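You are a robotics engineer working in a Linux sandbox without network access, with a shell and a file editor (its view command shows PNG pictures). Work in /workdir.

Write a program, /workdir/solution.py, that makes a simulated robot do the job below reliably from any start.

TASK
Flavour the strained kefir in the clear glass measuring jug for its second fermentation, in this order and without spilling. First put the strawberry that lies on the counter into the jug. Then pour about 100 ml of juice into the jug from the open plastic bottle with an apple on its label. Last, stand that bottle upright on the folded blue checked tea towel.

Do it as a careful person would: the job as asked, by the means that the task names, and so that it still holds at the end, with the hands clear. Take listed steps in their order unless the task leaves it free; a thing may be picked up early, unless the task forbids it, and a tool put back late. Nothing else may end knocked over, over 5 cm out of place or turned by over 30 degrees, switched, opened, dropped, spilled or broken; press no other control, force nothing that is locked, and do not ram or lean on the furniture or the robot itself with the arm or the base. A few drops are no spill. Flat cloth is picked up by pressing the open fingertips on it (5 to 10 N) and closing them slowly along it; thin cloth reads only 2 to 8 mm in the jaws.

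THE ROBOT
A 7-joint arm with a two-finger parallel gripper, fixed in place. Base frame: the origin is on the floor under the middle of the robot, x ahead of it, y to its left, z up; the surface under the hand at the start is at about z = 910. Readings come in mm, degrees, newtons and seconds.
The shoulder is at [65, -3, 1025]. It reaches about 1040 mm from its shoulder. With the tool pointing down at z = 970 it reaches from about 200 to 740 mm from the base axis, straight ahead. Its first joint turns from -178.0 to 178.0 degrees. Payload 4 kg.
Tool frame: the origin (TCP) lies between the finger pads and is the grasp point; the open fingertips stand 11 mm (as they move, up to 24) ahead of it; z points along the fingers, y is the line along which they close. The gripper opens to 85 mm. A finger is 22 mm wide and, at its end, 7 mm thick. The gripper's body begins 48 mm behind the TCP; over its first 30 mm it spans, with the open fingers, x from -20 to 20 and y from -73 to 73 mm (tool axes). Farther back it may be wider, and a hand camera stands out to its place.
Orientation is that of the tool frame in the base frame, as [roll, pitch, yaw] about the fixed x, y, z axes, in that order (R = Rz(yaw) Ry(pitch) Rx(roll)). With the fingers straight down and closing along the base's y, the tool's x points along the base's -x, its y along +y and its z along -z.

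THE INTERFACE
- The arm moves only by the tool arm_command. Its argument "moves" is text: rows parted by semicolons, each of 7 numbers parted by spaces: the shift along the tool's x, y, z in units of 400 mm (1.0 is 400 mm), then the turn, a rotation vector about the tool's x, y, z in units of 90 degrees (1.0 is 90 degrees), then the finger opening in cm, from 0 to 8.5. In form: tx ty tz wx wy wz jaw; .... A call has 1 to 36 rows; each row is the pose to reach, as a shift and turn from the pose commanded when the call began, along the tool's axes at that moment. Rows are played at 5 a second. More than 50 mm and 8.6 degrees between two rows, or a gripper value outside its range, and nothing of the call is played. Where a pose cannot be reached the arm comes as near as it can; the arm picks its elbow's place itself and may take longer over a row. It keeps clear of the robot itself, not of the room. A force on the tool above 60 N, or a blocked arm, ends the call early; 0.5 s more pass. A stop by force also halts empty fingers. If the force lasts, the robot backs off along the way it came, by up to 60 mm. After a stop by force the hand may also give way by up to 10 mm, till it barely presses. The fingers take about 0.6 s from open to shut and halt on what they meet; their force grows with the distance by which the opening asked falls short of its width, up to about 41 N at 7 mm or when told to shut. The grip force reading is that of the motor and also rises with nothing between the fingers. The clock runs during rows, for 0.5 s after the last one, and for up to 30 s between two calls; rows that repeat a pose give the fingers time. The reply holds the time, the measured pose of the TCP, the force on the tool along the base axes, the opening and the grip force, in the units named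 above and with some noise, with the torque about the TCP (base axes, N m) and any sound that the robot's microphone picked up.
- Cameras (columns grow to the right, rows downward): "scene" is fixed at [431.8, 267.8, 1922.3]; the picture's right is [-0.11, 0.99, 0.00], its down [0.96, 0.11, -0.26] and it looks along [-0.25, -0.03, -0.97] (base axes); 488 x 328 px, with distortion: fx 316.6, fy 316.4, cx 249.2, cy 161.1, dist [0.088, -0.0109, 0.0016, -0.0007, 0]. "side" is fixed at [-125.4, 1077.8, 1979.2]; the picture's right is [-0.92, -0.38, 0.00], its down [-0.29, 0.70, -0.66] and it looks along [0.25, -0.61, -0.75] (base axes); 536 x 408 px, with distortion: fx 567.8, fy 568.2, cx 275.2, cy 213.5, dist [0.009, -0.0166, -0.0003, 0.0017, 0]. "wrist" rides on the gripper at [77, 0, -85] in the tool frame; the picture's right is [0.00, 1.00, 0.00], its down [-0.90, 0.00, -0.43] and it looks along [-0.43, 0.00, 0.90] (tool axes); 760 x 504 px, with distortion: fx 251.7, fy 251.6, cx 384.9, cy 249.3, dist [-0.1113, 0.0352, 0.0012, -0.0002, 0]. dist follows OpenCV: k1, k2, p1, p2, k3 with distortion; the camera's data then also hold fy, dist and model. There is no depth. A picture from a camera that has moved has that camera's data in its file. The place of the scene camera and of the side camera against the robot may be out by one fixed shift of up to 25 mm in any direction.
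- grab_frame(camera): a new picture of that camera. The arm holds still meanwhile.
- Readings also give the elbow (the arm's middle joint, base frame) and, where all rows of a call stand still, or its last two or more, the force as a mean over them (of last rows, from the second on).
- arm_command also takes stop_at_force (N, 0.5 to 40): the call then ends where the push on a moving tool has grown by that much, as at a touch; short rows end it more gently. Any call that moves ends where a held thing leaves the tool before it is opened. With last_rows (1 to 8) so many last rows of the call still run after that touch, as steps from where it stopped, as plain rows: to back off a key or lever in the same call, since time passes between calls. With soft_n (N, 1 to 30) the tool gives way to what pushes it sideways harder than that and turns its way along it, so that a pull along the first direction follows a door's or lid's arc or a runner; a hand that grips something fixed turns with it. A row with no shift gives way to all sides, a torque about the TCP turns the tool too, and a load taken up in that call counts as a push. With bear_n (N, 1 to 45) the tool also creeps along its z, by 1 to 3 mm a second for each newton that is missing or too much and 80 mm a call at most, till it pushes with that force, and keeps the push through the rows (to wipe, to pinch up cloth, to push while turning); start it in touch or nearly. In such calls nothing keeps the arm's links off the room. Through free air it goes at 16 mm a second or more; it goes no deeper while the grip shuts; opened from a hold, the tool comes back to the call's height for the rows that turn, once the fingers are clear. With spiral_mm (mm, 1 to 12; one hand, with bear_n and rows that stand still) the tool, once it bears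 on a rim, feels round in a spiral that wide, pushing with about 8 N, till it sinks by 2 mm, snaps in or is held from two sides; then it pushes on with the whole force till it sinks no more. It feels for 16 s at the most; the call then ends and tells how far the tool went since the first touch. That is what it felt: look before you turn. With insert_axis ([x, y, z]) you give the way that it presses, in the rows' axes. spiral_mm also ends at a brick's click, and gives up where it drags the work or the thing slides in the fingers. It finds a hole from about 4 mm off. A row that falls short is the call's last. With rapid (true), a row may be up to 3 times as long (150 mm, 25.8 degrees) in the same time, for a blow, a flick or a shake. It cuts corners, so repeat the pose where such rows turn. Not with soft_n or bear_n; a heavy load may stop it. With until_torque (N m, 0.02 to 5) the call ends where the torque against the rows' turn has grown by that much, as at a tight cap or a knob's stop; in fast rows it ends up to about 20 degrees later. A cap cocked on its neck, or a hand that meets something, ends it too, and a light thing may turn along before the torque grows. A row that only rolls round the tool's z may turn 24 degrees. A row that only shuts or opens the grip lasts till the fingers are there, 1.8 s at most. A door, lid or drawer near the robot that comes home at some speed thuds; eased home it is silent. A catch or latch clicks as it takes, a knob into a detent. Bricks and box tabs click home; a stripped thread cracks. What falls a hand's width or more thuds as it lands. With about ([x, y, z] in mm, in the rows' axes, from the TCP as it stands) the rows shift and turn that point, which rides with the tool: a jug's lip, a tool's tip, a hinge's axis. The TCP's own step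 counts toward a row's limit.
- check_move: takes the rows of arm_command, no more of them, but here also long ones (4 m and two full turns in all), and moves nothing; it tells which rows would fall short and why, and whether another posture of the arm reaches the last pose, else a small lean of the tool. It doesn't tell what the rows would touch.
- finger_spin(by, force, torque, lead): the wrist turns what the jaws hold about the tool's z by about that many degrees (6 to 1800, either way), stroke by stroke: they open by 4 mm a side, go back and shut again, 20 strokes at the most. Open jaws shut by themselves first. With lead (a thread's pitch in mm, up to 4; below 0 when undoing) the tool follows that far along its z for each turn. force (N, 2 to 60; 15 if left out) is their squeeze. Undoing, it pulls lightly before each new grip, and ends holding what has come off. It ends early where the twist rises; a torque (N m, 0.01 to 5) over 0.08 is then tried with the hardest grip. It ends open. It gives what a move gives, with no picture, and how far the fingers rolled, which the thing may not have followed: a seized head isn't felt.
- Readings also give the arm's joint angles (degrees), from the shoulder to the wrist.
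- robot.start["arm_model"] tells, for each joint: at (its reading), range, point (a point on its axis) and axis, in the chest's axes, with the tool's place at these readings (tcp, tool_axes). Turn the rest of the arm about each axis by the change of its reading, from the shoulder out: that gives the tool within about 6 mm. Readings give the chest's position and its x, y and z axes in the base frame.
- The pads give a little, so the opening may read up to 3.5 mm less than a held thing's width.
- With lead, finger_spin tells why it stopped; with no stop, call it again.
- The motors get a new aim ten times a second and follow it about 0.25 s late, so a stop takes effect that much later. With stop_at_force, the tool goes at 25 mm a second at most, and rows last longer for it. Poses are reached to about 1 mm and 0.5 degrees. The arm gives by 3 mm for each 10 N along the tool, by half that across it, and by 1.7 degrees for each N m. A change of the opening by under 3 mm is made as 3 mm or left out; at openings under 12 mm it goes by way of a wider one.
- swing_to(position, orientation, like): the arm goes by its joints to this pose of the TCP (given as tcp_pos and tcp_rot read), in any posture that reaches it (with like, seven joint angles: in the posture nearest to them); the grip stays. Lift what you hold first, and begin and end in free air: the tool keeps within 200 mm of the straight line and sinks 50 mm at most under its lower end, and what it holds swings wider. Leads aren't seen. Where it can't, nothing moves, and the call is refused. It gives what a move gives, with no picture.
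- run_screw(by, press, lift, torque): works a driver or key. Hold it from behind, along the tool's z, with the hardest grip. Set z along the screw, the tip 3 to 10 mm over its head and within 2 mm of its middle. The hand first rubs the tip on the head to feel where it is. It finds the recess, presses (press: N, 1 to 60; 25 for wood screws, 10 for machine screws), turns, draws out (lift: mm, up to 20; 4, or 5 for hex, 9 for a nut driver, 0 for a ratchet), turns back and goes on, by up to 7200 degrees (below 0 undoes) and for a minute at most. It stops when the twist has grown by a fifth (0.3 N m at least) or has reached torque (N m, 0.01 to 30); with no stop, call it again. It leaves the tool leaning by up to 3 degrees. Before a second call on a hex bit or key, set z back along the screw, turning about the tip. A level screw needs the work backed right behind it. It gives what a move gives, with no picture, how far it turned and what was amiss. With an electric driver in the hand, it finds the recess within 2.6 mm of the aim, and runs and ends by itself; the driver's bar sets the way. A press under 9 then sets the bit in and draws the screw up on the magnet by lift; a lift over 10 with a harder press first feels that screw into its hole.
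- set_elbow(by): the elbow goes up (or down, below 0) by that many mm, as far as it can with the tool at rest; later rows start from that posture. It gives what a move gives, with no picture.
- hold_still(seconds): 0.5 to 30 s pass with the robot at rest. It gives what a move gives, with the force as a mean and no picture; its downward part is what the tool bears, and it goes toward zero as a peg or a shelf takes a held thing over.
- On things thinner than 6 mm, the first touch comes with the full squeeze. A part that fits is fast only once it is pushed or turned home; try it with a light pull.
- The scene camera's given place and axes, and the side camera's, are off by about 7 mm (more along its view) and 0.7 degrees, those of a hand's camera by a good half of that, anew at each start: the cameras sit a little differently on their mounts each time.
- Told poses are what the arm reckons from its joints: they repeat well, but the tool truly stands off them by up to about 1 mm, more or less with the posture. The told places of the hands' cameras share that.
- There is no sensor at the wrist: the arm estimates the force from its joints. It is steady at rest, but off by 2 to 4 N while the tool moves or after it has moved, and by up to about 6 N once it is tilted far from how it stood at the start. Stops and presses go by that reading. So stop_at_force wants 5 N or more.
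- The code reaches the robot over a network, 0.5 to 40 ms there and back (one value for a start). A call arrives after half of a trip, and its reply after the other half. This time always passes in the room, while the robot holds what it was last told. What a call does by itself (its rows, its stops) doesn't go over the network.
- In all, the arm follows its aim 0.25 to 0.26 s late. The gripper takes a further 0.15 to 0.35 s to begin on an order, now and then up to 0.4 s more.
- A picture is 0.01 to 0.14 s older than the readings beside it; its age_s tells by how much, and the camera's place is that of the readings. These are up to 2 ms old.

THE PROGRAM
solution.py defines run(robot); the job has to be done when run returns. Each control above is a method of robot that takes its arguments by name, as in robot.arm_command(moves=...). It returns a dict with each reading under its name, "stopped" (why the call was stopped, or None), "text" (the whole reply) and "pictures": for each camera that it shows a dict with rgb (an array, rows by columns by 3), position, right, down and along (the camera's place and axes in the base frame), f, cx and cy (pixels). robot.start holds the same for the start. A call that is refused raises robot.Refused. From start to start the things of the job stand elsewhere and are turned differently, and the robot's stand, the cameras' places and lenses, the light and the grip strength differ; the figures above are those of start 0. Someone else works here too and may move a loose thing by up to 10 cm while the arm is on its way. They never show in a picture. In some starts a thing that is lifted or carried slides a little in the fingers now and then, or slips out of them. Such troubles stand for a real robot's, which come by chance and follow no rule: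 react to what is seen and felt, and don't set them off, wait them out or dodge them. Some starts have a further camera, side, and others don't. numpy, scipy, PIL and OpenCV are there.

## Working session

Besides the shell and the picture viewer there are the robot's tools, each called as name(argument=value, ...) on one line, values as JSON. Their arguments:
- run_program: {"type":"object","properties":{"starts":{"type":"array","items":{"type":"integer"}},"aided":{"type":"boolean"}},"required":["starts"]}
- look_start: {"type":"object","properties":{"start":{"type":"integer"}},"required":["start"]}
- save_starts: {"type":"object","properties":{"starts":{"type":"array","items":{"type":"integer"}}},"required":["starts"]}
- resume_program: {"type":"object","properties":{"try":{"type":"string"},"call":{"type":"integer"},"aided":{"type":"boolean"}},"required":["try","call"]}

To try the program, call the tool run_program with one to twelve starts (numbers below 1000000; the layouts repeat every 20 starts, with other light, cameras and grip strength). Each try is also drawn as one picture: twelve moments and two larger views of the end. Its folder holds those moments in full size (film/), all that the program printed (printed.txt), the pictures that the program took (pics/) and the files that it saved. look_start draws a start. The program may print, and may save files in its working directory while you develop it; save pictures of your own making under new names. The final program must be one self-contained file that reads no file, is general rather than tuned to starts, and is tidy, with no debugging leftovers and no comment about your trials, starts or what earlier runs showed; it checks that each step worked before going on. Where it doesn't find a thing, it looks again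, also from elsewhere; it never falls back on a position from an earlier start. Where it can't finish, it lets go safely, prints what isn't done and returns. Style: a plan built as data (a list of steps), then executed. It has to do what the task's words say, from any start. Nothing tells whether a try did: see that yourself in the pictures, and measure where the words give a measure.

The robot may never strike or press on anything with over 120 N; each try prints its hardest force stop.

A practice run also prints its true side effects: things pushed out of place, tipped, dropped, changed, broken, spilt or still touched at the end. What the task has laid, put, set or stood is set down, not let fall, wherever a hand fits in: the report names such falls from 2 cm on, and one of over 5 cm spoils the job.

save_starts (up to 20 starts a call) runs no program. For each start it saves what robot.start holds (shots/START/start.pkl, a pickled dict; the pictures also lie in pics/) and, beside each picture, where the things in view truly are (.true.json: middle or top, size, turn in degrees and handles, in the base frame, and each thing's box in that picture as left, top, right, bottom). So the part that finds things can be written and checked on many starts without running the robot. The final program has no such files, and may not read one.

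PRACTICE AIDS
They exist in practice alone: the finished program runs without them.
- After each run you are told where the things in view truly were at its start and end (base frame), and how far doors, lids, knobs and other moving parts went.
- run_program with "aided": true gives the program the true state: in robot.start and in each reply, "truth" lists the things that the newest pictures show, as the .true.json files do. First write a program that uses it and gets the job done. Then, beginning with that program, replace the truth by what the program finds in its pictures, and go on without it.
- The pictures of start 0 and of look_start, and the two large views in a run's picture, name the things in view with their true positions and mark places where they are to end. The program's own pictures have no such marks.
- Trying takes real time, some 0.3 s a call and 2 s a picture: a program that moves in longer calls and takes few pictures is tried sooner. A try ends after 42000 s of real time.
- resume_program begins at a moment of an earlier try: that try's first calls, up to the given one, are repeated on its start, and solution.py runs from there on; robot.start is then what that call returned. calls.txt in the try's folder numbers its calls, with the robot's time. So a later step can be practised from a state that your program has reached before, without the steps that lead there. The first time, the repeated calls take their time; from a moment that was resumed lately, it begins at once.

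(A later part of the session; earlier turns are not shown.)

```bash
cd /workdir; cat src/60_job.py
```

```text
# ---------------------------------------------------------------- the steps

# For each look over the whole counter: the azimuths, how far out to aim, and the dip.
SURVEYS = (((-40, -6, 28, 62), 500, 80), ((-52, -23, 10, 45, 68), 630, 68), ((-45, -20, 5, 30, 55), 500, 88))
# For a close look at each thing: the height to aim at, the distance and the dip.
VIEWPOINTS = {"strawberry": (BERRY_MIDDLE, 260, 80), "jug": (KEFIR_HEIGHT, 280, 80),
              "bottle": (LABEL_TOP, 300, 58), "towel": (TOWEL_HEIGHT, 380, 70)}


class Job(Scene):
    """The steps of the job, and how far it has come."""

    def __init__(self, robot):
        super().__init__(Arm(robot))
        self.surveys = itertools.cycle(SURVEYS)
        self.calibrated = False
        self.carried, self.taken_from = None, None
        self.way_out, self.blind_spots = [], set()
        self.berry_in_jug, self.bottle_on_towel = False, False
        self.poured = 0.0

    # ---- looking

    def view_of(self, picture):
        balls = hand_balls(self.arm.jaw)
        if self.carried == "strawberry":
            balls = np.vstack([balls, (0, 0, 12, 24)])
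        return View(picture, self.rig, moved_balls(self.arm.measured(), balls))

    def look(self):
        """Takes a picture. A held bottle is checked in it, and then its body is left out of it."""
        view = self.view_of(self.arm.robot.grab_frame(camera="wrist")["pictures"]["wrist"])
        if self.hold is None:
            return view
        self.hold.follow(view, self.arm.measured())
        return view.without(moved_balls(self.arm.measured() @ self.hold.pose, bottle_core(LABEL_TOP)))

    def missing(self):
        settled = (self.carried, "strawberry" if self.berry_in_jug else None)
        return [name for name in FINDERS if name not in self.things and name not in settled]

    def note(self, name, found):
        """Keeps the place of a thing that was looked for. Returns whether it was found."""
        if found:
            self.things[name] = found
            if name == "strawberry" and "jug" in self.things:
                self.berry_in_jug = apart(found.place, self.things["jug"].place) < KEFIR_RADIUS + 5
        return found is not None

    def search(self, name, views, patch):
        """Looks for a thing on a patch of the counter."""
        if name != "bottle" and "bottle" in self.things:
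            bottle = moved_balls(pose(self.things["bottle"].place), bottle_core(RING_HEIGHT))
            views = [view.without(bottle) for view in views]
        rise = (15 * self.berry_in_jug + self.poured) / JUG_ML_PER_MM
        return self.note(name, find_jug(views, patch, rise) if name == "jug" else FINDERS[name](views, patch))

    def spot(self, name, view):
        """Looks for a thing near where it was."""
        before = self.things[name]
        if name == "bottle":
            return self.note(name, track_bottle(view, before, 110))
        patch = Patch(before.place, 270 if name == "towel" else 200, 1.5, before.place[2])
        patch.wanted = patch.within(before.place, 130)
        return self.search(name, [view], patch)

    def locate(self, name):
        """Has a close look at a thing, if need be from several sides, and at the tall things near it."""
        height, distance, dip = VIEWPOINTS[name]
        place = self.things[name].place
        near = [other for other in ("bottle", "jug")
                if other != name and other in self.things and apart(self.things[other].place, place) < 300]
        for further, aside in ((0, 0), (70, 30), (140, -30)):
            try:
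                self.travel(self.viewpoint(name, place + height * UP, distance + further, dip, aside).joints)
            except NoWay:
                continue
            view = self.look()
            for other in near:
                self.spot(other, view)
            if self.spot(name, view):
                return
        del self.things[name]
        raise Setback(f"the {name} is no longer where it was")

    def survey(self):
        """Looks over the counter from high up, works out how the hand's camera sits, and finds what is missing."""
        self.put_back()
        azimuths, radius, dip = next(self.surveys)
        start = self.arm.robot.start
        views = [self.view_of(start["pictures"]["wrist"])] if self.arm.reading is start else []
        for azimuth in azimuths if self.outward(self.arm.aim[:3, 3]) < 20 else azimuths[::-1]:
            target = self.model.base + radius * heading(azimuth) + self.rig.counter * UP
            with contextlib.suppress(NoWay):
                self.travel(self.model.posture(looking_at(target, 500, azimuth, dip)))
                views.append(self.look())
        if not self.calibrated:
            calibrate(self.rig, views)
            self.calibrated = True
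        patch = Patch((420, 60), 760, 2.5, self.rig.counter)
        patch.wanted = patch.within(self.model.base, 830) & ~patch.within(self.model.base, 230)
        unseen = [name for name in self.missing() if not self.search(name, views, patch)]
        if unseen:
            raise Setback(f"not seen: {', '.join(unseen)}")

    # ---- getting there and away

    def travel(self, joints):
        """Takes the hand through free air. Where it can, it stays above the bottle, which may have been moved."""
        self.arm.travel(joints, self.obstacles(floor=BOTTLE_HEIGHT), self.obstacles())

    def approach(self, name, choice):
        """Goes along the chosen poses to a thing. It looks from each but the last, and corrects the next by that.

        Where the thing does not show at its place, it looks from elsewhere. If the thing has not moved after all,
        the next approach does without that look.
        """
        planned = self.things[name]
        self.travel(choice.joints)
        for count, goal in enumerate(choice.poses):
            self.go(shifted(goal, self.things[name].place - planned.place), step=12, angle=4)
            self.way_out = [earlier[:3, 3] - goal[:3, 3] for earlier in choice.poses[:count]][::-1]
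            if goal is choice.poses[-1] or (name, count) in self.blind_spots:
                continue
            if not (self.spot(name, self.look()) and self.stays(name, planned)):
                self.things[name] = planned
                self.leave()
                self.locate(name)
                if self.stays(name, planned):
                    self.blind_spots.add((name, count))
                raise Setback(f"the {name} did not show at its place")

    def stays(self, name, before):
        """Whether a thing still stands as it did."""
        thing, fold = self.things[name], 4 if name == "bottle" else 2
        return apart(thing.place, before.place) < 12 and abs(wrap(fold * (thing.yaw - before.yaw))) < fold * 20

    def go(self, *waypoints, **options):
        """Moves, and checks that the arm got there and still has what it carries."""
        arrived = self.arm.move(*waypoints, **options)
        self.check_grip()
        if not arrived:
            raise Setback(f"the arm did not get through ({self.arm.reading['stopped'] or 'out of reach'})")

    def leave(self):
        """Takes the hand back out to free air."""
        start, way, self.way_out = self.arm.aim, self.way_out, []
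        if way:
            self.arm.move(*(shifted(start, shift) for shift in way), step=15)

    def check_grip(self):
        """Notices when the carried thing has left the fingers. It is then looked for under the hand."""
        name, reading = self.carried, self.arm.reading
        if name is None or reading["grip_force"] > 0.7:
            return
        self.things[name] = self.taken_from._replace(place=np.append(self.arm.measured()[:2, 3], self.rig.counter))
        back = -100 * self.arm.aim[:3, 2]
        self.carried, self.hold, self.way_out = None, None, [back, back + 100 * UP] if self.hold else self.way_out
        raise Setback(f"the {name} has slipped out of the fingers")

    def recover(self, trouble):
        """After a setback: opens an empty hand and takes it out to free air, or starts afresh from a dead end."""
        with contextlib.suppress(Setback, self.arm.robot.Refused):
            if self.carried:
                self.arm.wait(0.5)
                self.check_grip()
            if isinstance(trouble, NoWay):
                self.put_back()
        if not self.carried and self.arm.jaw < BERRY_OPENING:
            self.arm.set_jaw(self.arm.jaw + 8)
        elif not self.carried and self.arm.jaw > BERRY_OPENING:
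            self.arm.set_jaw(OPEN)
        self.leave()

    def put_back(self):
        """Sets a held bottle down where it was taken from."""
        if self.carried == "bottle":
            self.set_down(self.taken_from.place)

    def let_go(self):
        """Sets down whatever is in the hand, where it was taken from."""
        self.put_back()
        if self.carried == "strawberry":
            self.things["strawberry"] = self.taken_from
            choice = self.berry_grasp()
            self.travel(choice.joints)
            self.arm.move(*choice.poses, step=12, stop_at_force=7)
            self.arm.set_jaw(BERRY_OPENING)
            self.carried = None
            self.arm.move(*choice.poses[-2::-1])

    # ---- the strawberry

    def pick_berry(self):
        self.arm.set_jaw(BERRY_OPENING)
        self.locate("strawberry")
        if self.berry_in_jug:
            return
        self.approach("strawberry", self.berry_grasp())
        for width in (BERRY_GRIP, BERRY_GRIP, BERRY_GRIP - 2):
            self.arm.set_jaw(42)
            self.arm.set_jaw(width)
            if self.arm.reading["grip_force"] > 2:
                break
        else:
            raise Setback("the fingers missed the strawberry")
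        self.carried, self.taken_from = "strawberry", self.things.pop("strawberry")
        self.leave()
        self.check_grip()

    def put_berry(self):
        self.approach("jug", self.berry_release())
        self.arm.set_jaw(self.arm.jaw + 7)
        self.carried = None
        self.leave()
        self.things["strawberry"] = self.things["jug"]
        if not (self.spot("strawberry", self.look()) and self.berry_in_jug):
            self.locate("strawberry")

    # ---- the bottle

    def take_bottle(self):
        self.arm.set_jaw(OPEN)
        self.locate("bottle")
        self.approach("bottle", self.bottle_grasp())
        self.arm.set_jaw(74, BOTTLE_GRIP)
        if not BOTTLE_GRIP + 1.5 < self.arm.reading["gripper_width"] < 76:
            raise Setback("the fingers did not close on the bottle's faces")
        tool, place = self.arm.measured(), self.things["bottle"].place
        azimuth = bearing(tool[:3, 2])
        across = heading(azimuth + 90)
        self.hold = Hold(tool, pose(place - across * (across @ (place - tool[:3, 3]))) @ turn("z", azimuth))
        self.carried, self.taken_from = "bottle", self.things.pop("bottle")
        self.look()
        self.go(shifted(self.arm.aim, 10 * UP), step=5)
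        self.go(self.carrying(place, azimuth), step=15)
        way, self.way_out = self.way_out, []
        self.look()
        if not self.hold.is_firm():
            self.lower(place, azimuth, way)
            raise Setback("the bottle has slid in the fingers")

    def check_hold(self):
        """Sets the bottle down for a new grip once it has slid too far."""
        if not self.hold.is_firm():
            self.put_back()
            raise Setback("the bottle has slid in the fingers")

    def carry_to(self, goal):
        self.go(*self.way_to(goal), step=25, angle=5)

    def peek(self, name, stance=None, azimuth=None):
        """Looks past the held bottle at a thing, if need be from elsewhere too, and checks that it has not moved."""
        planned = self.things[name]
        target = planned.place + VIEWPOINTS[name][0] * UP
        for wider, aside in ((0.0, 0), (0.35, -25), (0.5, 25)):
            if wider or not stance:
                stance = self.peeking_stance(target, (stance.azimuth if stance else azimuth) + aside, wider)
            self.carry_to(self.peeking(target, stance, wider))
            if self.spot(name, self.look()):
                if wider or apart(self.things[name].place, planned.place) > 20:
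                    raise Setback(f"the {name} has been moved")
                return
        del self.things[name]
        raise Setback(f"the {name} is no longer where it was")

    def pour(self):
        """Pours by weight, then checks by the level in the righted bottle. Too little leads to another pour."""
        before, earlier = self.hold.content, self.poured
        content, doubt = (before, 30) if before else (640 - earlier, 50)
        stance = self.pouring_stance(tilt_for(content - 220))
        self.peek("jug", stance)
        self.check_hold()
        tilts = np.linspace(SAFE_TILT, tilt_for(content + 2 * doubt), 8)
        self.hold.level = self.hold.content = None
        try:
            self.go(*(self.pouring(stance, tilt) for tilt in tilts), step=15)
            left = self.meter(stance, Gauge(content, doubt, tilts[-1], self.arm.reading["clock"]))
        finally:
            if self.hold:
                self.arm.move(*(self.pouring(stance, tilt) for tilt in tilts[::-1]), step=20)
                self.arm.move(self.way_to(self.arm.aim)[0], step=20, angle=4)
        self.arm.wait(2.0)
        self.check_grip()
        self.look()
        after = self.hold.content
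        if before and after and before - after < self.poured - earlier - 50 and after < left - 25:
            self.poured = earlier + max(before - after, 0)
            raise Setback("the level shows that too little has run out")
        self.check_hold()

    def meter(self, stance, gauge):
        """Tilts the bottle on whenever the flow is slow, until enough has run out. Returns what should be left."""
        wanted = JUICE_WANTED - self.poured
        try:
            while gauge.volume(1.3) < wanted and gauge.tilt < TILTS.max():
                if gauge.sluggish() and gauge.volume(5.0) < wanted:
                    tilt = tilt_for(bottle_room(gauge.tilt) - np.clip(wanted - gauge.volume(0), 20, 45))
                    self.go(self.pouring(stance, tilt))
                    gauge.moved(self.arm.reading["clock"], tilt)
                self.arm.wait(0.5)
                self.check_grip()
                gauge.weigh(self.arm.reading["clock"], self.arm.reading["mean force"])
        finally:
            self.poured += gauge.volume(0.8)
        return gauge.expected(gauge.left)

    def set_down(self, place):
        """Carries the held bottle to a place and stands it there."""
        azimuth, way = self.setting_down(place)
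        self.carry_to(self.carrying(place, azimuth))
        self.look()
        self.lower(place, azimuth, way)

    def lower(self, place, azimuth, way):
        """Stands the bottle on the place under it, by touch, and takes the hand away."""
        self.way_out = [(CARRY_HEIGHT - 40) * UP]
        self.arm.move(self.standing(place + 30 * UP, azimuth), step=15, angle=3, stop_at_force=15)
        self.check_grip()
        self.look()
        for allowed in (12, 35):  # an early touch counts only if it comes again
            self.arm.move(self.standing(place - 28 * UP, azimuth), step=2.5, stop_at_force=7)
            self.check_grip()
            foot = (self.arm.measured() @ self.hold.pose)[:3, 3]
            if self.arm.reading["stopped"] and foot[2] < place[2] + allowed:
                break
        else:
            raise Setback("the bottle did not touch down at the expected height")
        self.arm.set_jaw(68, 74, OPEN)
        self.things["bottle"] = Thing(np.append(foot[:2], place[2]), azimuth)
        self.carried, self.hold, self.way_out = None, None, way
        self.leave()
        above = shifted(self.arm.aim, 60 * UP)
        self.arm.move(above, above @ turn("y", -30), step=20)

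    def stand_bottle(self):
        self.peek("towel", azimuth=self.setting_down(self.things["towel"].place + TOWEL_HEIGHT * UP)[0])
        self.set_down(self.things["towel"].place + TOWEL_HEIGHT * UP)
        view = self.look()
        for name in [name for name in ("bottle", "towel") if not self.spot(name, view)]:
            self.locate(name)
        self.bottle_on_towel = apart(self.things["bottle"].place, self.things["towel"].place) < 42
        if not self.bottle_on_towel:
            raise Setback("the bottle does not stand well on the towel")
```

```bash
cd /workdir; ls runs | tail -30
```

```text
037_start211
037_start216
039_start221
039_start222
039_start224
039_start227
039_start228
039_start229
039_start231
039_start233
039_start235
039_start236
040_start227
041_start240
041_start243
041_start245
041_start246
041_start247
041_start249
041_start250
041_start252
041_start254
041_start257
041_start258
041_start259
042_start254
043_start254
044_start254
045_start254
046_start254
```

```bash
cd /workdir; d=$(ls -d runs/041*254* | head -1); echo $d; ls $d; cat $d/printed.txt; cut -c1-220 $d/calls.txt | sed -n 14,75p
```

```text
runs/041_start254
calls.txt
film
film.png
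pics
printed.txt
rig.pkl
solution.py
Trying to pick up the strawberry: the strawberry has slipped out of the fingers.
Trying to pick up the strawberry: the strawberry has slipped out of the fingers.
Trying to pick up the strawberry: the fingers missed the strawberry.
Trying to pick up the strawberry: the fingers missed the strawberry.
Trying to pick up the strawberry: the fingers missed the strawberry.
Trying to pick up the strawberry: the fingers missed the strawberry.
Trying to pick up the strawberry: the fingers missed the strawberry.
Trying to pick up the strawberry: the fingers missed the strawberry.
Not done: pick up the strawberry; put the strawberry into the jug; pick up the bottle; pour the juice; stand the bottle on the towel.
14 25.7 s grab_frame
15 29.1 s swing_to
16 29.8 s arm_command
17 29.8 s grab_frame
18 31.4 s arm_command
19 31.4 s grab_frame
20 33.0 s arm_command
21 34.1 s arm_command
22 35.2 s arm_command
23 36.4 s arm_command
24 37.3 s arm_command
25 38.6 s arm_command
26 40.8 s swing_to
27 40.8 s grab_frame
28 44.1 s swing_to
29 44.8 s arm_command
30 44.8 s grab_frame
31 46.4 s arm_command
32 46.4 s grab_frame
33 48.0 s arm_command
34 49.1 s arm_command
35 50.2 s arm_command
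36 51.2 s arm_command
37 52.3 s arm_command
38 53.4 s arm_command
39 55.6 s swing_to
40 55.6 s grab_frame
41 58.8 s swing_to
42 59.5 s arm_command
43 59.5 s grab_frame
44 61.1 s arm_command
45 61.1 s grab_frame
46 62.7 s arm_command
47 64.0 s arm_command
48 65.1 s arm_command
49 66.2 s arm_command
50 67.7 s arm_command
51 68.8 s arm_command
52 69.9 s arm_command
53 71.0 s arm_command
54 73.1 s arm_command
55 74.4 s arm_command
56 77.1 s swing_to
57 77.1 s grab_frame
58 80.3 s swing_to
59 81.0 s arm_command
60 81.0 s grab_frame
61 82.7 s arm_command
62 82.7 s grab_frame
63 84.2 s arm_command
64 85.3 s arm_command
65 86.4 s arm_command
66 87.5 s arm_command
67 88.7 s arm_command
68 89.8 s arm_command
69 90.8 s arm_command
70 92.0 s arm_command
71 94.1 s arm_command
72 95.2 s arm_command
73 97.8 s swing_to
74 97.8 s grab_frame
75 101.2 s swing_to
```

```bash
cd /workdir; md5sum solution.py final_v3.py; grep -l "strawberry has slipped\|missed the strawberry" runs/*/printed.txt; echo ---; grep -h "^Trying" runs/0{31,32,33,34,35,36,37,38,39,41}_*/printed.txt | sort | uniq -c | sort -rn; echo ---; cat src/70_plan.py; grep -n "def set_jaw" -A16 src/*.py
```

```text
07a134d56dbdf0e50444bafde8f2731f  solution.py
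07a134d56dbdf0e50444bafde8f2731f  final_v3.py
runs/014_start9/printed.txt
runs/029_start22/printed.txt
runs/029_start24/printed.txt
runs/029_start26/printed.txt
runs/029_start27/printed.txt
runs/041_start254/printed.txt
---
      6 Trying to pick up the strawberry: the fingers missed the strawberry.
      6 Trying to find the things: no free way for the arm.
      4 Trying to pick up the bottle: the bottle has slid in the fingers.
      3 Trying to pour the juice: the jug is no longer where it was.
      2 Trying to pick up the strawberry: the strawberry has slipped out of the fingers.
      2 Trying to pick up the bottle: the bottle has slipped out of the fingers.
      2 Trying to pick up the bottle: the bottle did not show at its place.
      1 Trying to stand the bottle on the towel: the bottle did not touch down at the expected height.
      1 Trying to pour the juice: the jug has been moved.
---


# ---------------------------------------------------------------- the plan

Step = namedtuple("Step", "task action done tries")

PLAN = [
    Step("find the things", Job.survey, lambda job: not job.missing(), 5),
    Step("pick up the strawberry", Job.pick_berry, lambda job: job.berry_in_jug or job.carried == "strawberry", 8),
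    Step("put the strawberry into the jug", Job.put_berry, lambda job: job.berry_in_jug, 8),
    Step("pick up the bottle", Job.take_bottle, lambda job: job.bottle_on_towel or job.carried == "bottle", 8),
    Step("pour the juice", Job.pour, lambda job: job.poured > JUICE_WANTED - JUICE_SLACK, 6),
    Step("stand the bottle on the towel", Job.stand_bottle, lambda job: job.bottle_on_towel, 6),
]


def run(robot):
    """Always works on the first step that is not done, so that a setback leads back to the step that mends it."""
    job, tries = Job(robot), Counter()
    while True:
        step = next((step for step in PLAN if not step.done(job)), None)
        if step is None:
            print(f"Done: the strawberry is in the jug, about {job.poured:.0f} ml of juice are poured, "
                  "and the bottle stands on the towel.")
            return
        if tries[step.task] == step.tries:
            break
        tries[step.task] += 1
        try:
            step.action(job)
        except (Setback, robot.Refused) as trouble:
            print(f"Trying to {step.task}: {trouble}.")
            job.recover(trouble)
    try:
        job.let_go()
    except (Setback, robot.Refused) as trouble:
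        print(f"Trying to let go: {trouble}.")
    print("Not done: " + "; ".join(step.task for step in PLAN if not step.done(job)) + ".")
src/20_arm.py:126:    def set_jaw(self, *openings):
src/20_arm.py-127-        self.reading = self.robot.arm_command(moves=self.rows([self.aim] * len(openings), openings))
src/20_arm.py-128-        self.jaw = openings[-1]
src/20_arm.py-129-
src/20_arm.py-130-    def wait(self, seconds):
src/20_arm.py-131-        self.reading = self.robot.hold_still(seconds=seconds)
src/20_arm.py-132-
src/20_arm.py-133-    def swing(self, joints):
src/20_arm.py-134-        """Goes to the joint angles in stretches so short that the way is the straight one in joint space.
src/20_arm.py-135-
src/20_arm.py-136-        Returns False where the robot finds no way. It backs off from anything that it meets.
src/20_arm.py-137-        """
src/20_arm.py-138-        stops = np.linspace(self.joints, joints, 1 + int(np.ceil(np.abs(joints - self.joints).max() / 50)))
src/20_arm.py-139-        for before, like in zip(stops, stops[1:]):
src/20_arm.py-140-            goal = self.model.forward(like)[0]
src/20_arm.py-141-            angles = Rotation.from_matrix(goal[:3, :3]).as_euler("xyz", degrees=True)
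src/20_arm.py-142-            try:grep: runs/036_*/printed.txt: No such file or directory
grep: runs/038_*/printed.txt: No such file or directory
```

```bash
cd /workdir; for r in 042 043 044; do echo == $r; cut -c1-200 runs/${r}_start254/printed.txt | head -50; done; cat build.sh; ls dev
```

```text
== 042
== original 0
1 arm_c set_jaw/_run/_run_code t 34.1 [568.7, 123.5, 937.3] F [1.24, -0.29, 0.11] w 42.1 0.1 q [14, 34, 0, 80, 0, 66, -28]
2 arm_c set_jaw/_run/_run_code t 35.2 [568.8, 123.5, 937.7] F [1.33, -0.39, 1.19] w 29.7 12.0 q [14, 34, 0, 80, 0, 66, -28]
   TRUTH strawberry [566.0, 125.0, 925.0] -> [569.0, 125.0, 925.0] -15.0 0
3 arm_c _run/_run_code/_run_module_as_main t 36.4 [569.4, 123.5, 977.6] F [1.1, 0.3, 0.0] w 28.3 0.6 q [14, 32, 0, 75, 0, 73, -28] stopped in row 4: the held thing left the tool; the commanded pose is
4 hold_ wait/_run/_run_code t 37.4 [569.6, 123.4, 977.5] F [1.08, 0.03, 0.07] w 28.3 0.1 q [14, 32, 0, 75, 0, 73, -28]
5 PIC 0 _run _run_code _run_module_as_main
6 arm_c set_jaw/_run/_run_code t 38.5 [569.6, 123.4, 977.4] F [1.05, 0.05, 0.07] w 56.4 0.0 q [14, 32, 0, 75, 0, 73, -28]
7 arm_c _run/_run_code/_run_module_as_main t 39.6 [568.1, 123.2, 936.0] F [0.0, -1.0, 0.0] w 56.4 0.1 q [14, 34, 0, 80, 0, 66, -28]
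== original 1
8 arm_c set_jaw/_run/_run_code t 40.7 [568.1, 123.2, 936.2] F [-0.14, -0.98, -0.4] w 42.3 0.0 q [14, 34, 0, 80, 0, 66, -28]
9 arm_c set_jaw/_run/_run_code t 41.9 [568.1, 123.2, 936.3] F [-0.14, -0.96, -0.28] w 29.7 4.8 q [14, 34, 0, 80, 0, 66, -28]
   TRUTH strawberry [568.0, 124.0, 925.0] -> [569.0, 124.0, 1025.0] -16.0 1
10 arm_c _run/_run_code/_run_module_as_main t 44.0 [568.5, 123.2, 1036.4] F [0.2, 0.3, -0.3] w 29.7 5.4 q [14, 30, 1, 68, 0, 82, -28]
11 hold_ wait/_run/_run_code t 45.0 [568.6, 123.2, 1036.0] F [0.07, 0.03, -0.16] w 29.7 5.1 q [14, 30, 1, 68, 0, 82, -28]
12 PIC 1 _run _run_code _run_module_as_main
13 hold_ wait/_run/_run_code t 48.5 [568.6, 123.2, 1036.1] F [0.06, 0.03, -0.15] w 29.7 4.6 q [14, 30, 1, 68, 0, 82, -28]
   TRUTH strawberry [569.0, 124.0, 1024.0] -> [569.0, 124.0, 925.0] -16.0 0
14 arm_c _run/_run_code/_run_module_as_main t 50.4 [568.9, 123.7, 936.3] F [2.0, 0.0, 0.4] w 29.7 4.7 q [14, 34, 0, 80, 0, 66, -28]
15 arm_c set_jaw/_run/_run_code t 51.5 [568.9, 123.7, 936.3] F [1.7, -0.26, -0.22] w 55.9 0.2 q [14, 34, 0, 80, 0, 66, -28]
16 arm_c _run/_run_code/_run_module_as_main t 52.2 [568.9, 123.7, 936.3] F [1.6, -0.28, -0.37] w 55.9 0.2 q [14, 34, 0, 80, 0, 66, -28]
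CPU 0.20254691200000002



                                                                                                                                                                                                        
== 043
== gentle 0
1 arm_c set_jaw/_run/_run_code t 34.1 [568.7, 123.5, 937.3] F [1.26, -0.25, 0.13] w 37.3 0.2 q [14, 34, 0, 80, 0, 66, -28]
2 arm_c set_jaw/_run/_run_code t 35.4 [568.8, 123.5, 937.5] F [1.35, -0.22, 0.45] w 32.0 3.6 q [14, 34, 0, 80, 0, 66, -28]
3 hold_ wait/_run/_run_code t 36.9 [568.8, 123.5, 937.5] F [1.36, -0.17, 0.69] w 32.0 4.0 q [14, 34, 0, 80, 0, 66, -28]
   TRUTH strawberry [566.0, 125.0, 925.0] -> [566.0, 126.0, 1024.0] -19.0 3
4 arm_c _run/_run_code/_run_module_as_main t 39.0 [569.2, 123.8, 1037.2] F [0.9, 0.2, -1.4] w 31.5 3.2 q [14, 30, 0, 68, 0, 82, -28]
5 hold_ wait/_run/_run_code t 40.0 [569.3, 123.8, 1036.8] F [0.86, -0.08, -1.23] w 31.5 4.0 q [14, 30, 0, 67, 0, 82, -28]
6 arm_c _run/_run_code/_run_module_as_main t 41.7 [569.6, 123.9, 1037.2] F [0.4, 0.0, -0.3] w 31.5 3.6 q [14, 30, 0, 67, 0, 82, -28]
7 hold_ wait/_run/_run_code t 43.2 [569.3, 123.8, 1037.0] F [0.17, -0.09, 0.01] w 31.5 3.8 q [14, 30, 0, 68, 0, 82, -28]
8 PIC 0 _run _run_code _run_module_as_main
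   TRUTH strawberry [567.0, 126.0, 1024.0] -> [567.0, 125.0, 925.0] -19.0 1
9 arm_c _run/_run_code/_run_module_as_main t 45.2 [569.4, 123.5, 937.4] F [1.8, -0.6, 1.2] w 31.5 3.5 q [14, 34, 0, 80, 0, 66, -28]
10 arm_c set_jaw/_run/_run_code t 46.3 [569.3, 123.6, 937.3] F [1.17, -0.65, 0.42] w 42.1 0.1 q [14, 34, 0, 80, 0, 66, -28]
11 arm_c _run/_run_code/_run_module_as_main t 47.0 [569.3, 123.6, 937.3] F [1.03, -0.65, 0.23] w 42.1 0.1 q [14, 34, 0, 80, 0, 66, -28]
== gentle 1
12 arm_c set_jaw/_run/_run_code t 47.9 [569.3, 123.6, 937.4] F [1.0, -0.63, 0.22] w 37.3 0.1 q [14, 34, 0, 80, 0, 66, -28]
13 arm_c set_jaw/_run/_run_code t 49.7 [569.4, 123.8, 936.8] F [0.82, -0.75, 0.95] w 31.5 0.2 q [14, 34, 0, 80, 0, 66, -28] stopped in row 1: the held thing left the tool; the commanded pose is now th
14 arm_c set_jaw/_run/_run_code t 50.6 [569.4, 123.8, 936.8] F [0.73, -1.39, 0.64] w 36.3 0.0 q [14, 34, 0, 80, 0, 66, -28]
15 arm_c set_jaw/_run/_run_code t 51.5 [569.4, 123.8, 936.8] F [0.7, -1.39, 0.64] w 31.5 0.0 q [14, 34, 0, 80, 0, 66, -28]
16 arm_c set_jaw/_run/_run_code t 52.7 [569.5, 123.8, 936.8] F [0.69, -1.35, 0.65] w 35.6 0.0 q [14, 34, 0, 80, 0, 66, -28]
17 arm_c set_jaw/_run/_run_code t 53.6 [569.5, 123.8, 936.8] F [0.68, -1.36, 0.64] w 30.4 0.0 q [14, 34, 0, 80, 0, 66, -28]
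18 arm_c set_jaw/_run/_run_code t 54.8 [569.5, 123.8, 936.8] F [0.65, -1.35, 0.61] w 34.5 0.0 q [14, 34, 0, 80, 0, 66, -28]
19 arm_c set_jaw/_run/_run_code t 55.7 [569.5, 123.8, 936.8] F [0.65, -1.35, 0.62] w 28.8 0.6 q [14, 34, 0, 80, 0, 66, -28]
20 arm_c set_jaw/_run/_run_code t 56.6 [569.5, 123.8, 936.8] F [0.65, -1.35, 0.59] w 32.9 0.1 q [14, 34, 0, 80, 0, 66, -28]
21 arm_c set_jaw/_run/_run_code t 57.7 [569.5, 123.8, 936.9] F [0.65, -1.4, 0.67] w 28.3 1.4 q [14, 34, 0, 80, 0, 66, -28]
22 arm_c set_jaw/_run/_run_code t 58.9 [569.5, 123.8, 936.9] F [0.63, -1.41, 0.67] w 32.0 0.0 q [14, 34, 0, 80, 0, 66, -28]
23 arm_c set_jaw/_run/_run_code t 60.9 [569.5, 123.7, 936.1] F [0.59, -1.48, 0.86] w 27.1 0.0 q [14, 34, 0, 80, 0, 66, -28] stopped in row 1: the held thing left the tool; the commanded pose is now th
24 arm_c set_jaw/_run/_run_code t 62.1 [569.6, 123.7, 936.1] F [0.74, -1.48, 0.57] w 31.3 0.0 q [14, 34, 0, 80, 0, 66, -28]
25 arm_c set_jaw/_run/_run_code t 63.6 [569.6, 123.7, 936.1] F [0.79, -1.5, 0.58] w 26.5 0.0 q [14, 34, 0, 80, 0, 66, -28]
26 arm_c set_jaw/_run/_run_code t 64.8 [569.6, 123.7, 936.1] F [0.77, -1.5, 0.59] w 30.4 0.0 q [14, 34, 0, 80, 0, 66, -28]
27 arm_c set_jaw/_run/_run_code t 65.9 [569.6, 123.7, 936.1] F [0.79, -1.51, 0.57] w 25.3 0.2 q [14, 34, 0, 80, 0, 66, -28]
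28 hold_ wait/_run/_run_code t 67.4 [569.6, 123.7, 936.1] F [0.82, -1.49, 0.53] w 25.3 0.1 q [14, 34, 0, 80, 0, 66, -28]
29 arm_c _run/_run_code/_run_module_as_main t 69.5 [569.1, 124.0, 1036.3] F [1.1, 0.6, -1.5] w 25.3 0.1 q [14, 30, 0, 68, 0, 82, -28]
30 hold_ wait/_run/_run_code t 70.5 [569.0, 123.9, 1035.9] F [1.04, 0.41, -1.38] w 25.3 0.2 q [14, 30, 0, 68, 0, 82, -28]
31 arm_c set_jaw/_run/_run_code t 71.6 [569.0, 123.9, 1035.8] F [1.03, 0.4, -1.39] w 42.3 0.0 q [14, 30, 0, 68, 0, 82, -28]
32 arm_c _run/_run_code/_run_module_as_main t 73.5 [569.3, 123.4, 936.2] F [1.0, -1.0, -0.8] w 42.3 0.1 q [14, 34, 0, 80, 0, 66, -28]
== gentle 2
33 arm_c set_jaw/_run/_run_code t 74.6 [569.2, 123.3, 936.2] F [0.95, -0.93, -0.93] w 37.3 0.0 q [14, 34, 0, 80, 0, 66, -28]
34 arm_c set_jaw/_run/_run_code t 75.7 [569.2, 123.3, 936.2] F [0.93, -0.91, -0.91] w 32.4 0.0 q [14, 34, 0, 80, 0, 66, -28]
35 arm_c set_jaw/_run/_run_code t 77.0 [569.2, 123.3, 936.2] F [0.92, -0.9, -0.9] w 36.3 0.1 q [14, 34, 0, 80, 0, 66, -28]
36 arm_c set_jaw/_run/_run_code t 77.9 [569.2, 123.3, 936.2] F [0.92, -0.87, -0.91] w 31.3 0.0 q [14, 34, 0, 80, 0, 66, -28]
37 arm_c set_jaw/_run/_run_code t 79.1 [569.2, 123.3, 936.2] F [0.92, -0.89, -0.89] w 35.2 0.0 q [14, 34, 0, 80, 0, 66, -28]
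38 arm_c set_jaw/_run/_run_code t 80.2 [569.2, 123.3, 936.2] F [0.94, -0.88, -0.87] w 30.4 0.0 q [14, 34, 0, 80, 0, 66, -28]
39 arm_c set_jaw/_run/_run_code t 81.4 [569.3, 123.3, 936.2] F [0.94, -0.86, -0.85] w 34.5 0.1 q [14, 34, 0, 80, 0, 66, -28]
40 arm_c set_jaw/_run/_run_code t 82.3 [569.2, 123.3, 936.2] F [0.95, -0.85, -0.84] w 29.2 0.1 q [14, 34, 0, 80, 0, 66, -28]
41 arm_c set_jaw/_run/_run_code t 83.5 [569.2, 123.3, 936.2] F [0.92, -0.85, -0.85] w 33.1 0.1 q [14, 34, 0, 80, 0, 66, -28]
42 arm_c set_jaw/_run/_run_code t 84.4 [569.2, 123.3, 936.2] F [0.94, -0.84, -0.81] w 28.3 0.0 q [14, 34, 0, 80, 0, 66, -28]
43 arm_c set_jaw/_run/_run_code t 85.6 [569.2, 123.3, 936.2] F [0.95, -0.83, -0.84] w 32.4 0.1 q [14, 34, 0, 80, 0, 66, -28]
44 arm_c set_jaw/_run/_run_code t 86.7 [569.2, 123.3, 936.2] F [0.93, -0.8, -0.85] w 27.1 0.0 q [14, 34, 0, 80, 0, 66, -28]
45 arm_c set_jaw/_run/_run_code t 87.9 [569.2, 123.3, 936.2] F [0.93, -0.82, -0.88] w 31.3 0.0 q [14, 34, 0, 80, 0, 66, -28]
== 044
['stopped', 'text', 'taken', 'truth', 'pictures'] taken
['stopped', 'text', 'every row is in reach', 'truth', 'pictures'] every row is in reach
== moving row 32
1 arm_c set_jaw/_run/_run_code t 34.3 [568.7, 123.5, 936.5] F [0.76, -0.07, -0.69] w 37.3 0.6 q [14, 34, 0, 80, 0, 66, -28]
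2 arm_c _run/_run_code/_run_module_as_main t 35.6 [569.7, 123.2, 936.7] F [0.2, -0.6, -0.1] w 32.0 3.7 q [14, 34, 0, 80, 0, 66, -28]
    [(36.6, 32.0, 4.2), (37.7, 32.0, 3.5), (38.8, 32.0, 3.4), (39.8, 32.0, 4.6), (40.9, 32.0, 3.9)]
== moving row 32
3 arm_c set_jaw/_run/_run_code t 42.0 [569.4, 123.1, 936.2] F [0.56, -0.26, 0.42] w 37.3 0.0 q [14, 34, 0, 80, 0, 66, -28]
4 arm_c _run/_run_code/_run_module_as_main t 43.2 [569.5, 123.2, 937.3] F [0.8, -1.0, -0.1] w 32.0 3.7 q [14, 34, 0, 80, 0, 66, -28]
    [(44.2, 32.0, 3.7), (45.3, 32.0, 3.6), (46.4, 32.0, 3.9), (47.4, 32.0, 3.7), (48.5, 32.0, 3.7)]
== moving row 32
5 arm_c set_jaw/_run/_run_code t 49.7 [569.5, 123.2, 937.3] F [0.67, -0.86, -0.32] w 37.3 0.0 q [14, 34, 0, 80, 0, 66, -28]
6 arm_c _run/_run_code/_run_module_as_main t 50.9 [569.6, 123.3, 937.4] F [0.3, -0.7, 2.2] w 32.0 4.0 q [14, 34, 0, 80, 0, 66, -28]
    [(51.9, 32.0, 4.3), (52.9, 32.0, 4.2), (54.0, 32.0, 3.6), (55.0, 32.0, 3.6), (56.1, 32.0, 4.1)]
== moving row 31
7 arm_c set_jaw/_run/_run_code t 57.1 [569.7, 123.4, 936.4] F [0.55, -0.42, 0.6] w 36.1 0.0 q [14, 34, 0, 80, 0, 66, -28]
8 arm_c _run/_run_code/_run_module_as_main t 58.3 [569.4, 123.3, 937.8] F [1.4, -0.6, 0.3] w 31.5 3.5 q [14, 34, 0, 80, 0, 66, -28]
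    [(59.3, 31.5, 3.7), (60.3, 31.5, 3.2), (61.4, 31.5, 3.5), (62.5, 31.5, 3.9), (63.5, 31.5, 3.6)]
== moving row 31
9 arm_c set_jaw/_run/_run_code t 64.7 [569.4, 123.3, 937.7] F [1.46, -0.68, 0.24] w 36.1 0.0 q [14, 34, 0, 80, 0, 66, -28]
10 arm_c _run/_run_code/_run_module_as_main t 65.9 [569.5, 123.4, 937.7] F [1.6, -0.9, 1.4] w 32.0 4.1 q [14, 34, 0, 80, 0, 66, -28]
    [(66.9, 32.0, 3.4), (68.0, 32.0, 3.3), (69.0, 32.0, 3.8), (70.1, 32.0, 3.7), (71.1, 32.0, 3.9)]
== moving row 30
11 arm_c set_jaw/_run/_run_code t 72.4 [569.5, 123.5, 936.5] F [1.55, -0.8, 0.28] w 35.2 0.0 q [14, 34, 0, 80, 0, 66, -28]
12 arm_c _run/_run_code/_run_module_as_main t 73.6 [569.5, 123.4, 937.4] F [1.0, -0.3, -0.1] w 31.3 5.9 q [14, 34, 0, 80, 0, 66, -28]
    [(74.6, 31.3, 6.1), (75.7, 31.3, 6.3), (76.7, 31.3, 5.9), (77.8, 31.3, 6.4), (78.9, 31.3, 6.2)]
== moving row 30
13 arm_c set_jaw/_run/_run_code t 80.0 [569.5, 123.4, 937.4] F [1.02, -0.35, -0.26] w 35.6 0.1 q [14, 34, 0, 80, 0, 66, -28]
14 arm_c _run/_run_code/_run_module_as_main t 81.2 [569.5, 123.6, 937.1] F [0.2, -0.7, 2.7] w 26.9 21.1 q [14, 34, 0, 80, 0, 66, -28]
    [(82.2, 29.9, 0.1), (83.3, 29.9, 0.1), (84.3, 29.9, 0.1), (85.4, 29.9, 0.1), (86.5, 29.9, 0.1)]
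== moving row 28.3
15 arm_c set_jaw/_run/_run_code t 88.0 [569.4, 123.6, 936.4] F [0.43, 0.39, -1.23] w 42.1 0.1 q [14, 34, 0, 80, 0, 66, -28]
16 arm_c _run/_run_code/_run_module_as_main t 89.2 [569.4, 123.7, 937.5] F [0.8, -0.8, -0.9] w 28.1 0.0 q [14, 34, 0, 80, 0, 66, -28]
    [(90.2, 28.1, 0.0), (91.3, 28.1, 0.2), (92.4, 28.1, 0.2), (93.4, 28.1, 0.0), (94.5, 28.1, 0.0)]
== moving row 28.3
17 arm_c set_jaw/_run/_run_code t 95.7 [569.4, 123.7, 937.4] F [0.86, -0.82, -0.66] w 42.1 0.1 q [14, 34, 0, 80, 0, 66, -28]
18 arm_c _run/_run_code/_run_module_as_main t 96.9 [569.3, 123.3, 936.4] F [1.0, -1.2, -1.0] w 28.1 0.1 q [14, 34, 0, 80, 0, 66, -28]
    [(97.9, 28.1, 0.1), (98.9, 28.1, 0.1), (100.0, 28.1, 0.1), (101.0, 28.1, 0.0), (102.1, 28.1, 0.0)]
== moving row 28.3
19 arm_c set_jaw/_run/_run_code t 103.3 [569.4, 123.3, 936.5] F [0.98, -1.19, -0.78] w 42.1 0.0 q [14, 34, 0, 80, 0, 66, -28]
20 arm_c _run/_run_code/_run_module_as_main t 104.5 [569.4, 123.3, 937.7] F [-0.2, -1.8, -1.4] w 28.1 0.1 q [14, 34, 0, 80, 0, 66, -28]
    [(105.5, 28.1, 0.0), (106.5, 28.1, 0.0), (107.6, 28.1, 0.0), (108.7, 28.1, 0.1), (109.7, 28.1, 0.1)]
21 arm_c set_jaw/_run/_run_code t 110.9 [569.4, 123.3, 937.6] F [-0.33, -1.84, -1.59] w 55.9 0.1 q [14, 34, 0, 80, 0, 66, -28]
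22 arm_c _run/_run_code/_run_module_as_main t 111.8 [569.3, 123.7, 986.9] F [1.1, -1.5, -2.0] w 55.9 0.2 q [14, 32, 0, 74, 0, 74, -28]
23 PIC 0 _run _run_code _run_module_as_main
CPU 0.291498626



                                                                                                                                                                                                        
#!/bin/bash
cd /workdir; cat src/*.py > solution.py
for f in "$@"; do cat dev/$f.py >> solution.py; done
python3 -m py_compile solution.py
e1.py
e2.py
e3.py
e4.py
e5.py
e6.py
e7.py
e8.py
e9.py
fault.py
mast.py
resume.py
slide.py
spy.py
```

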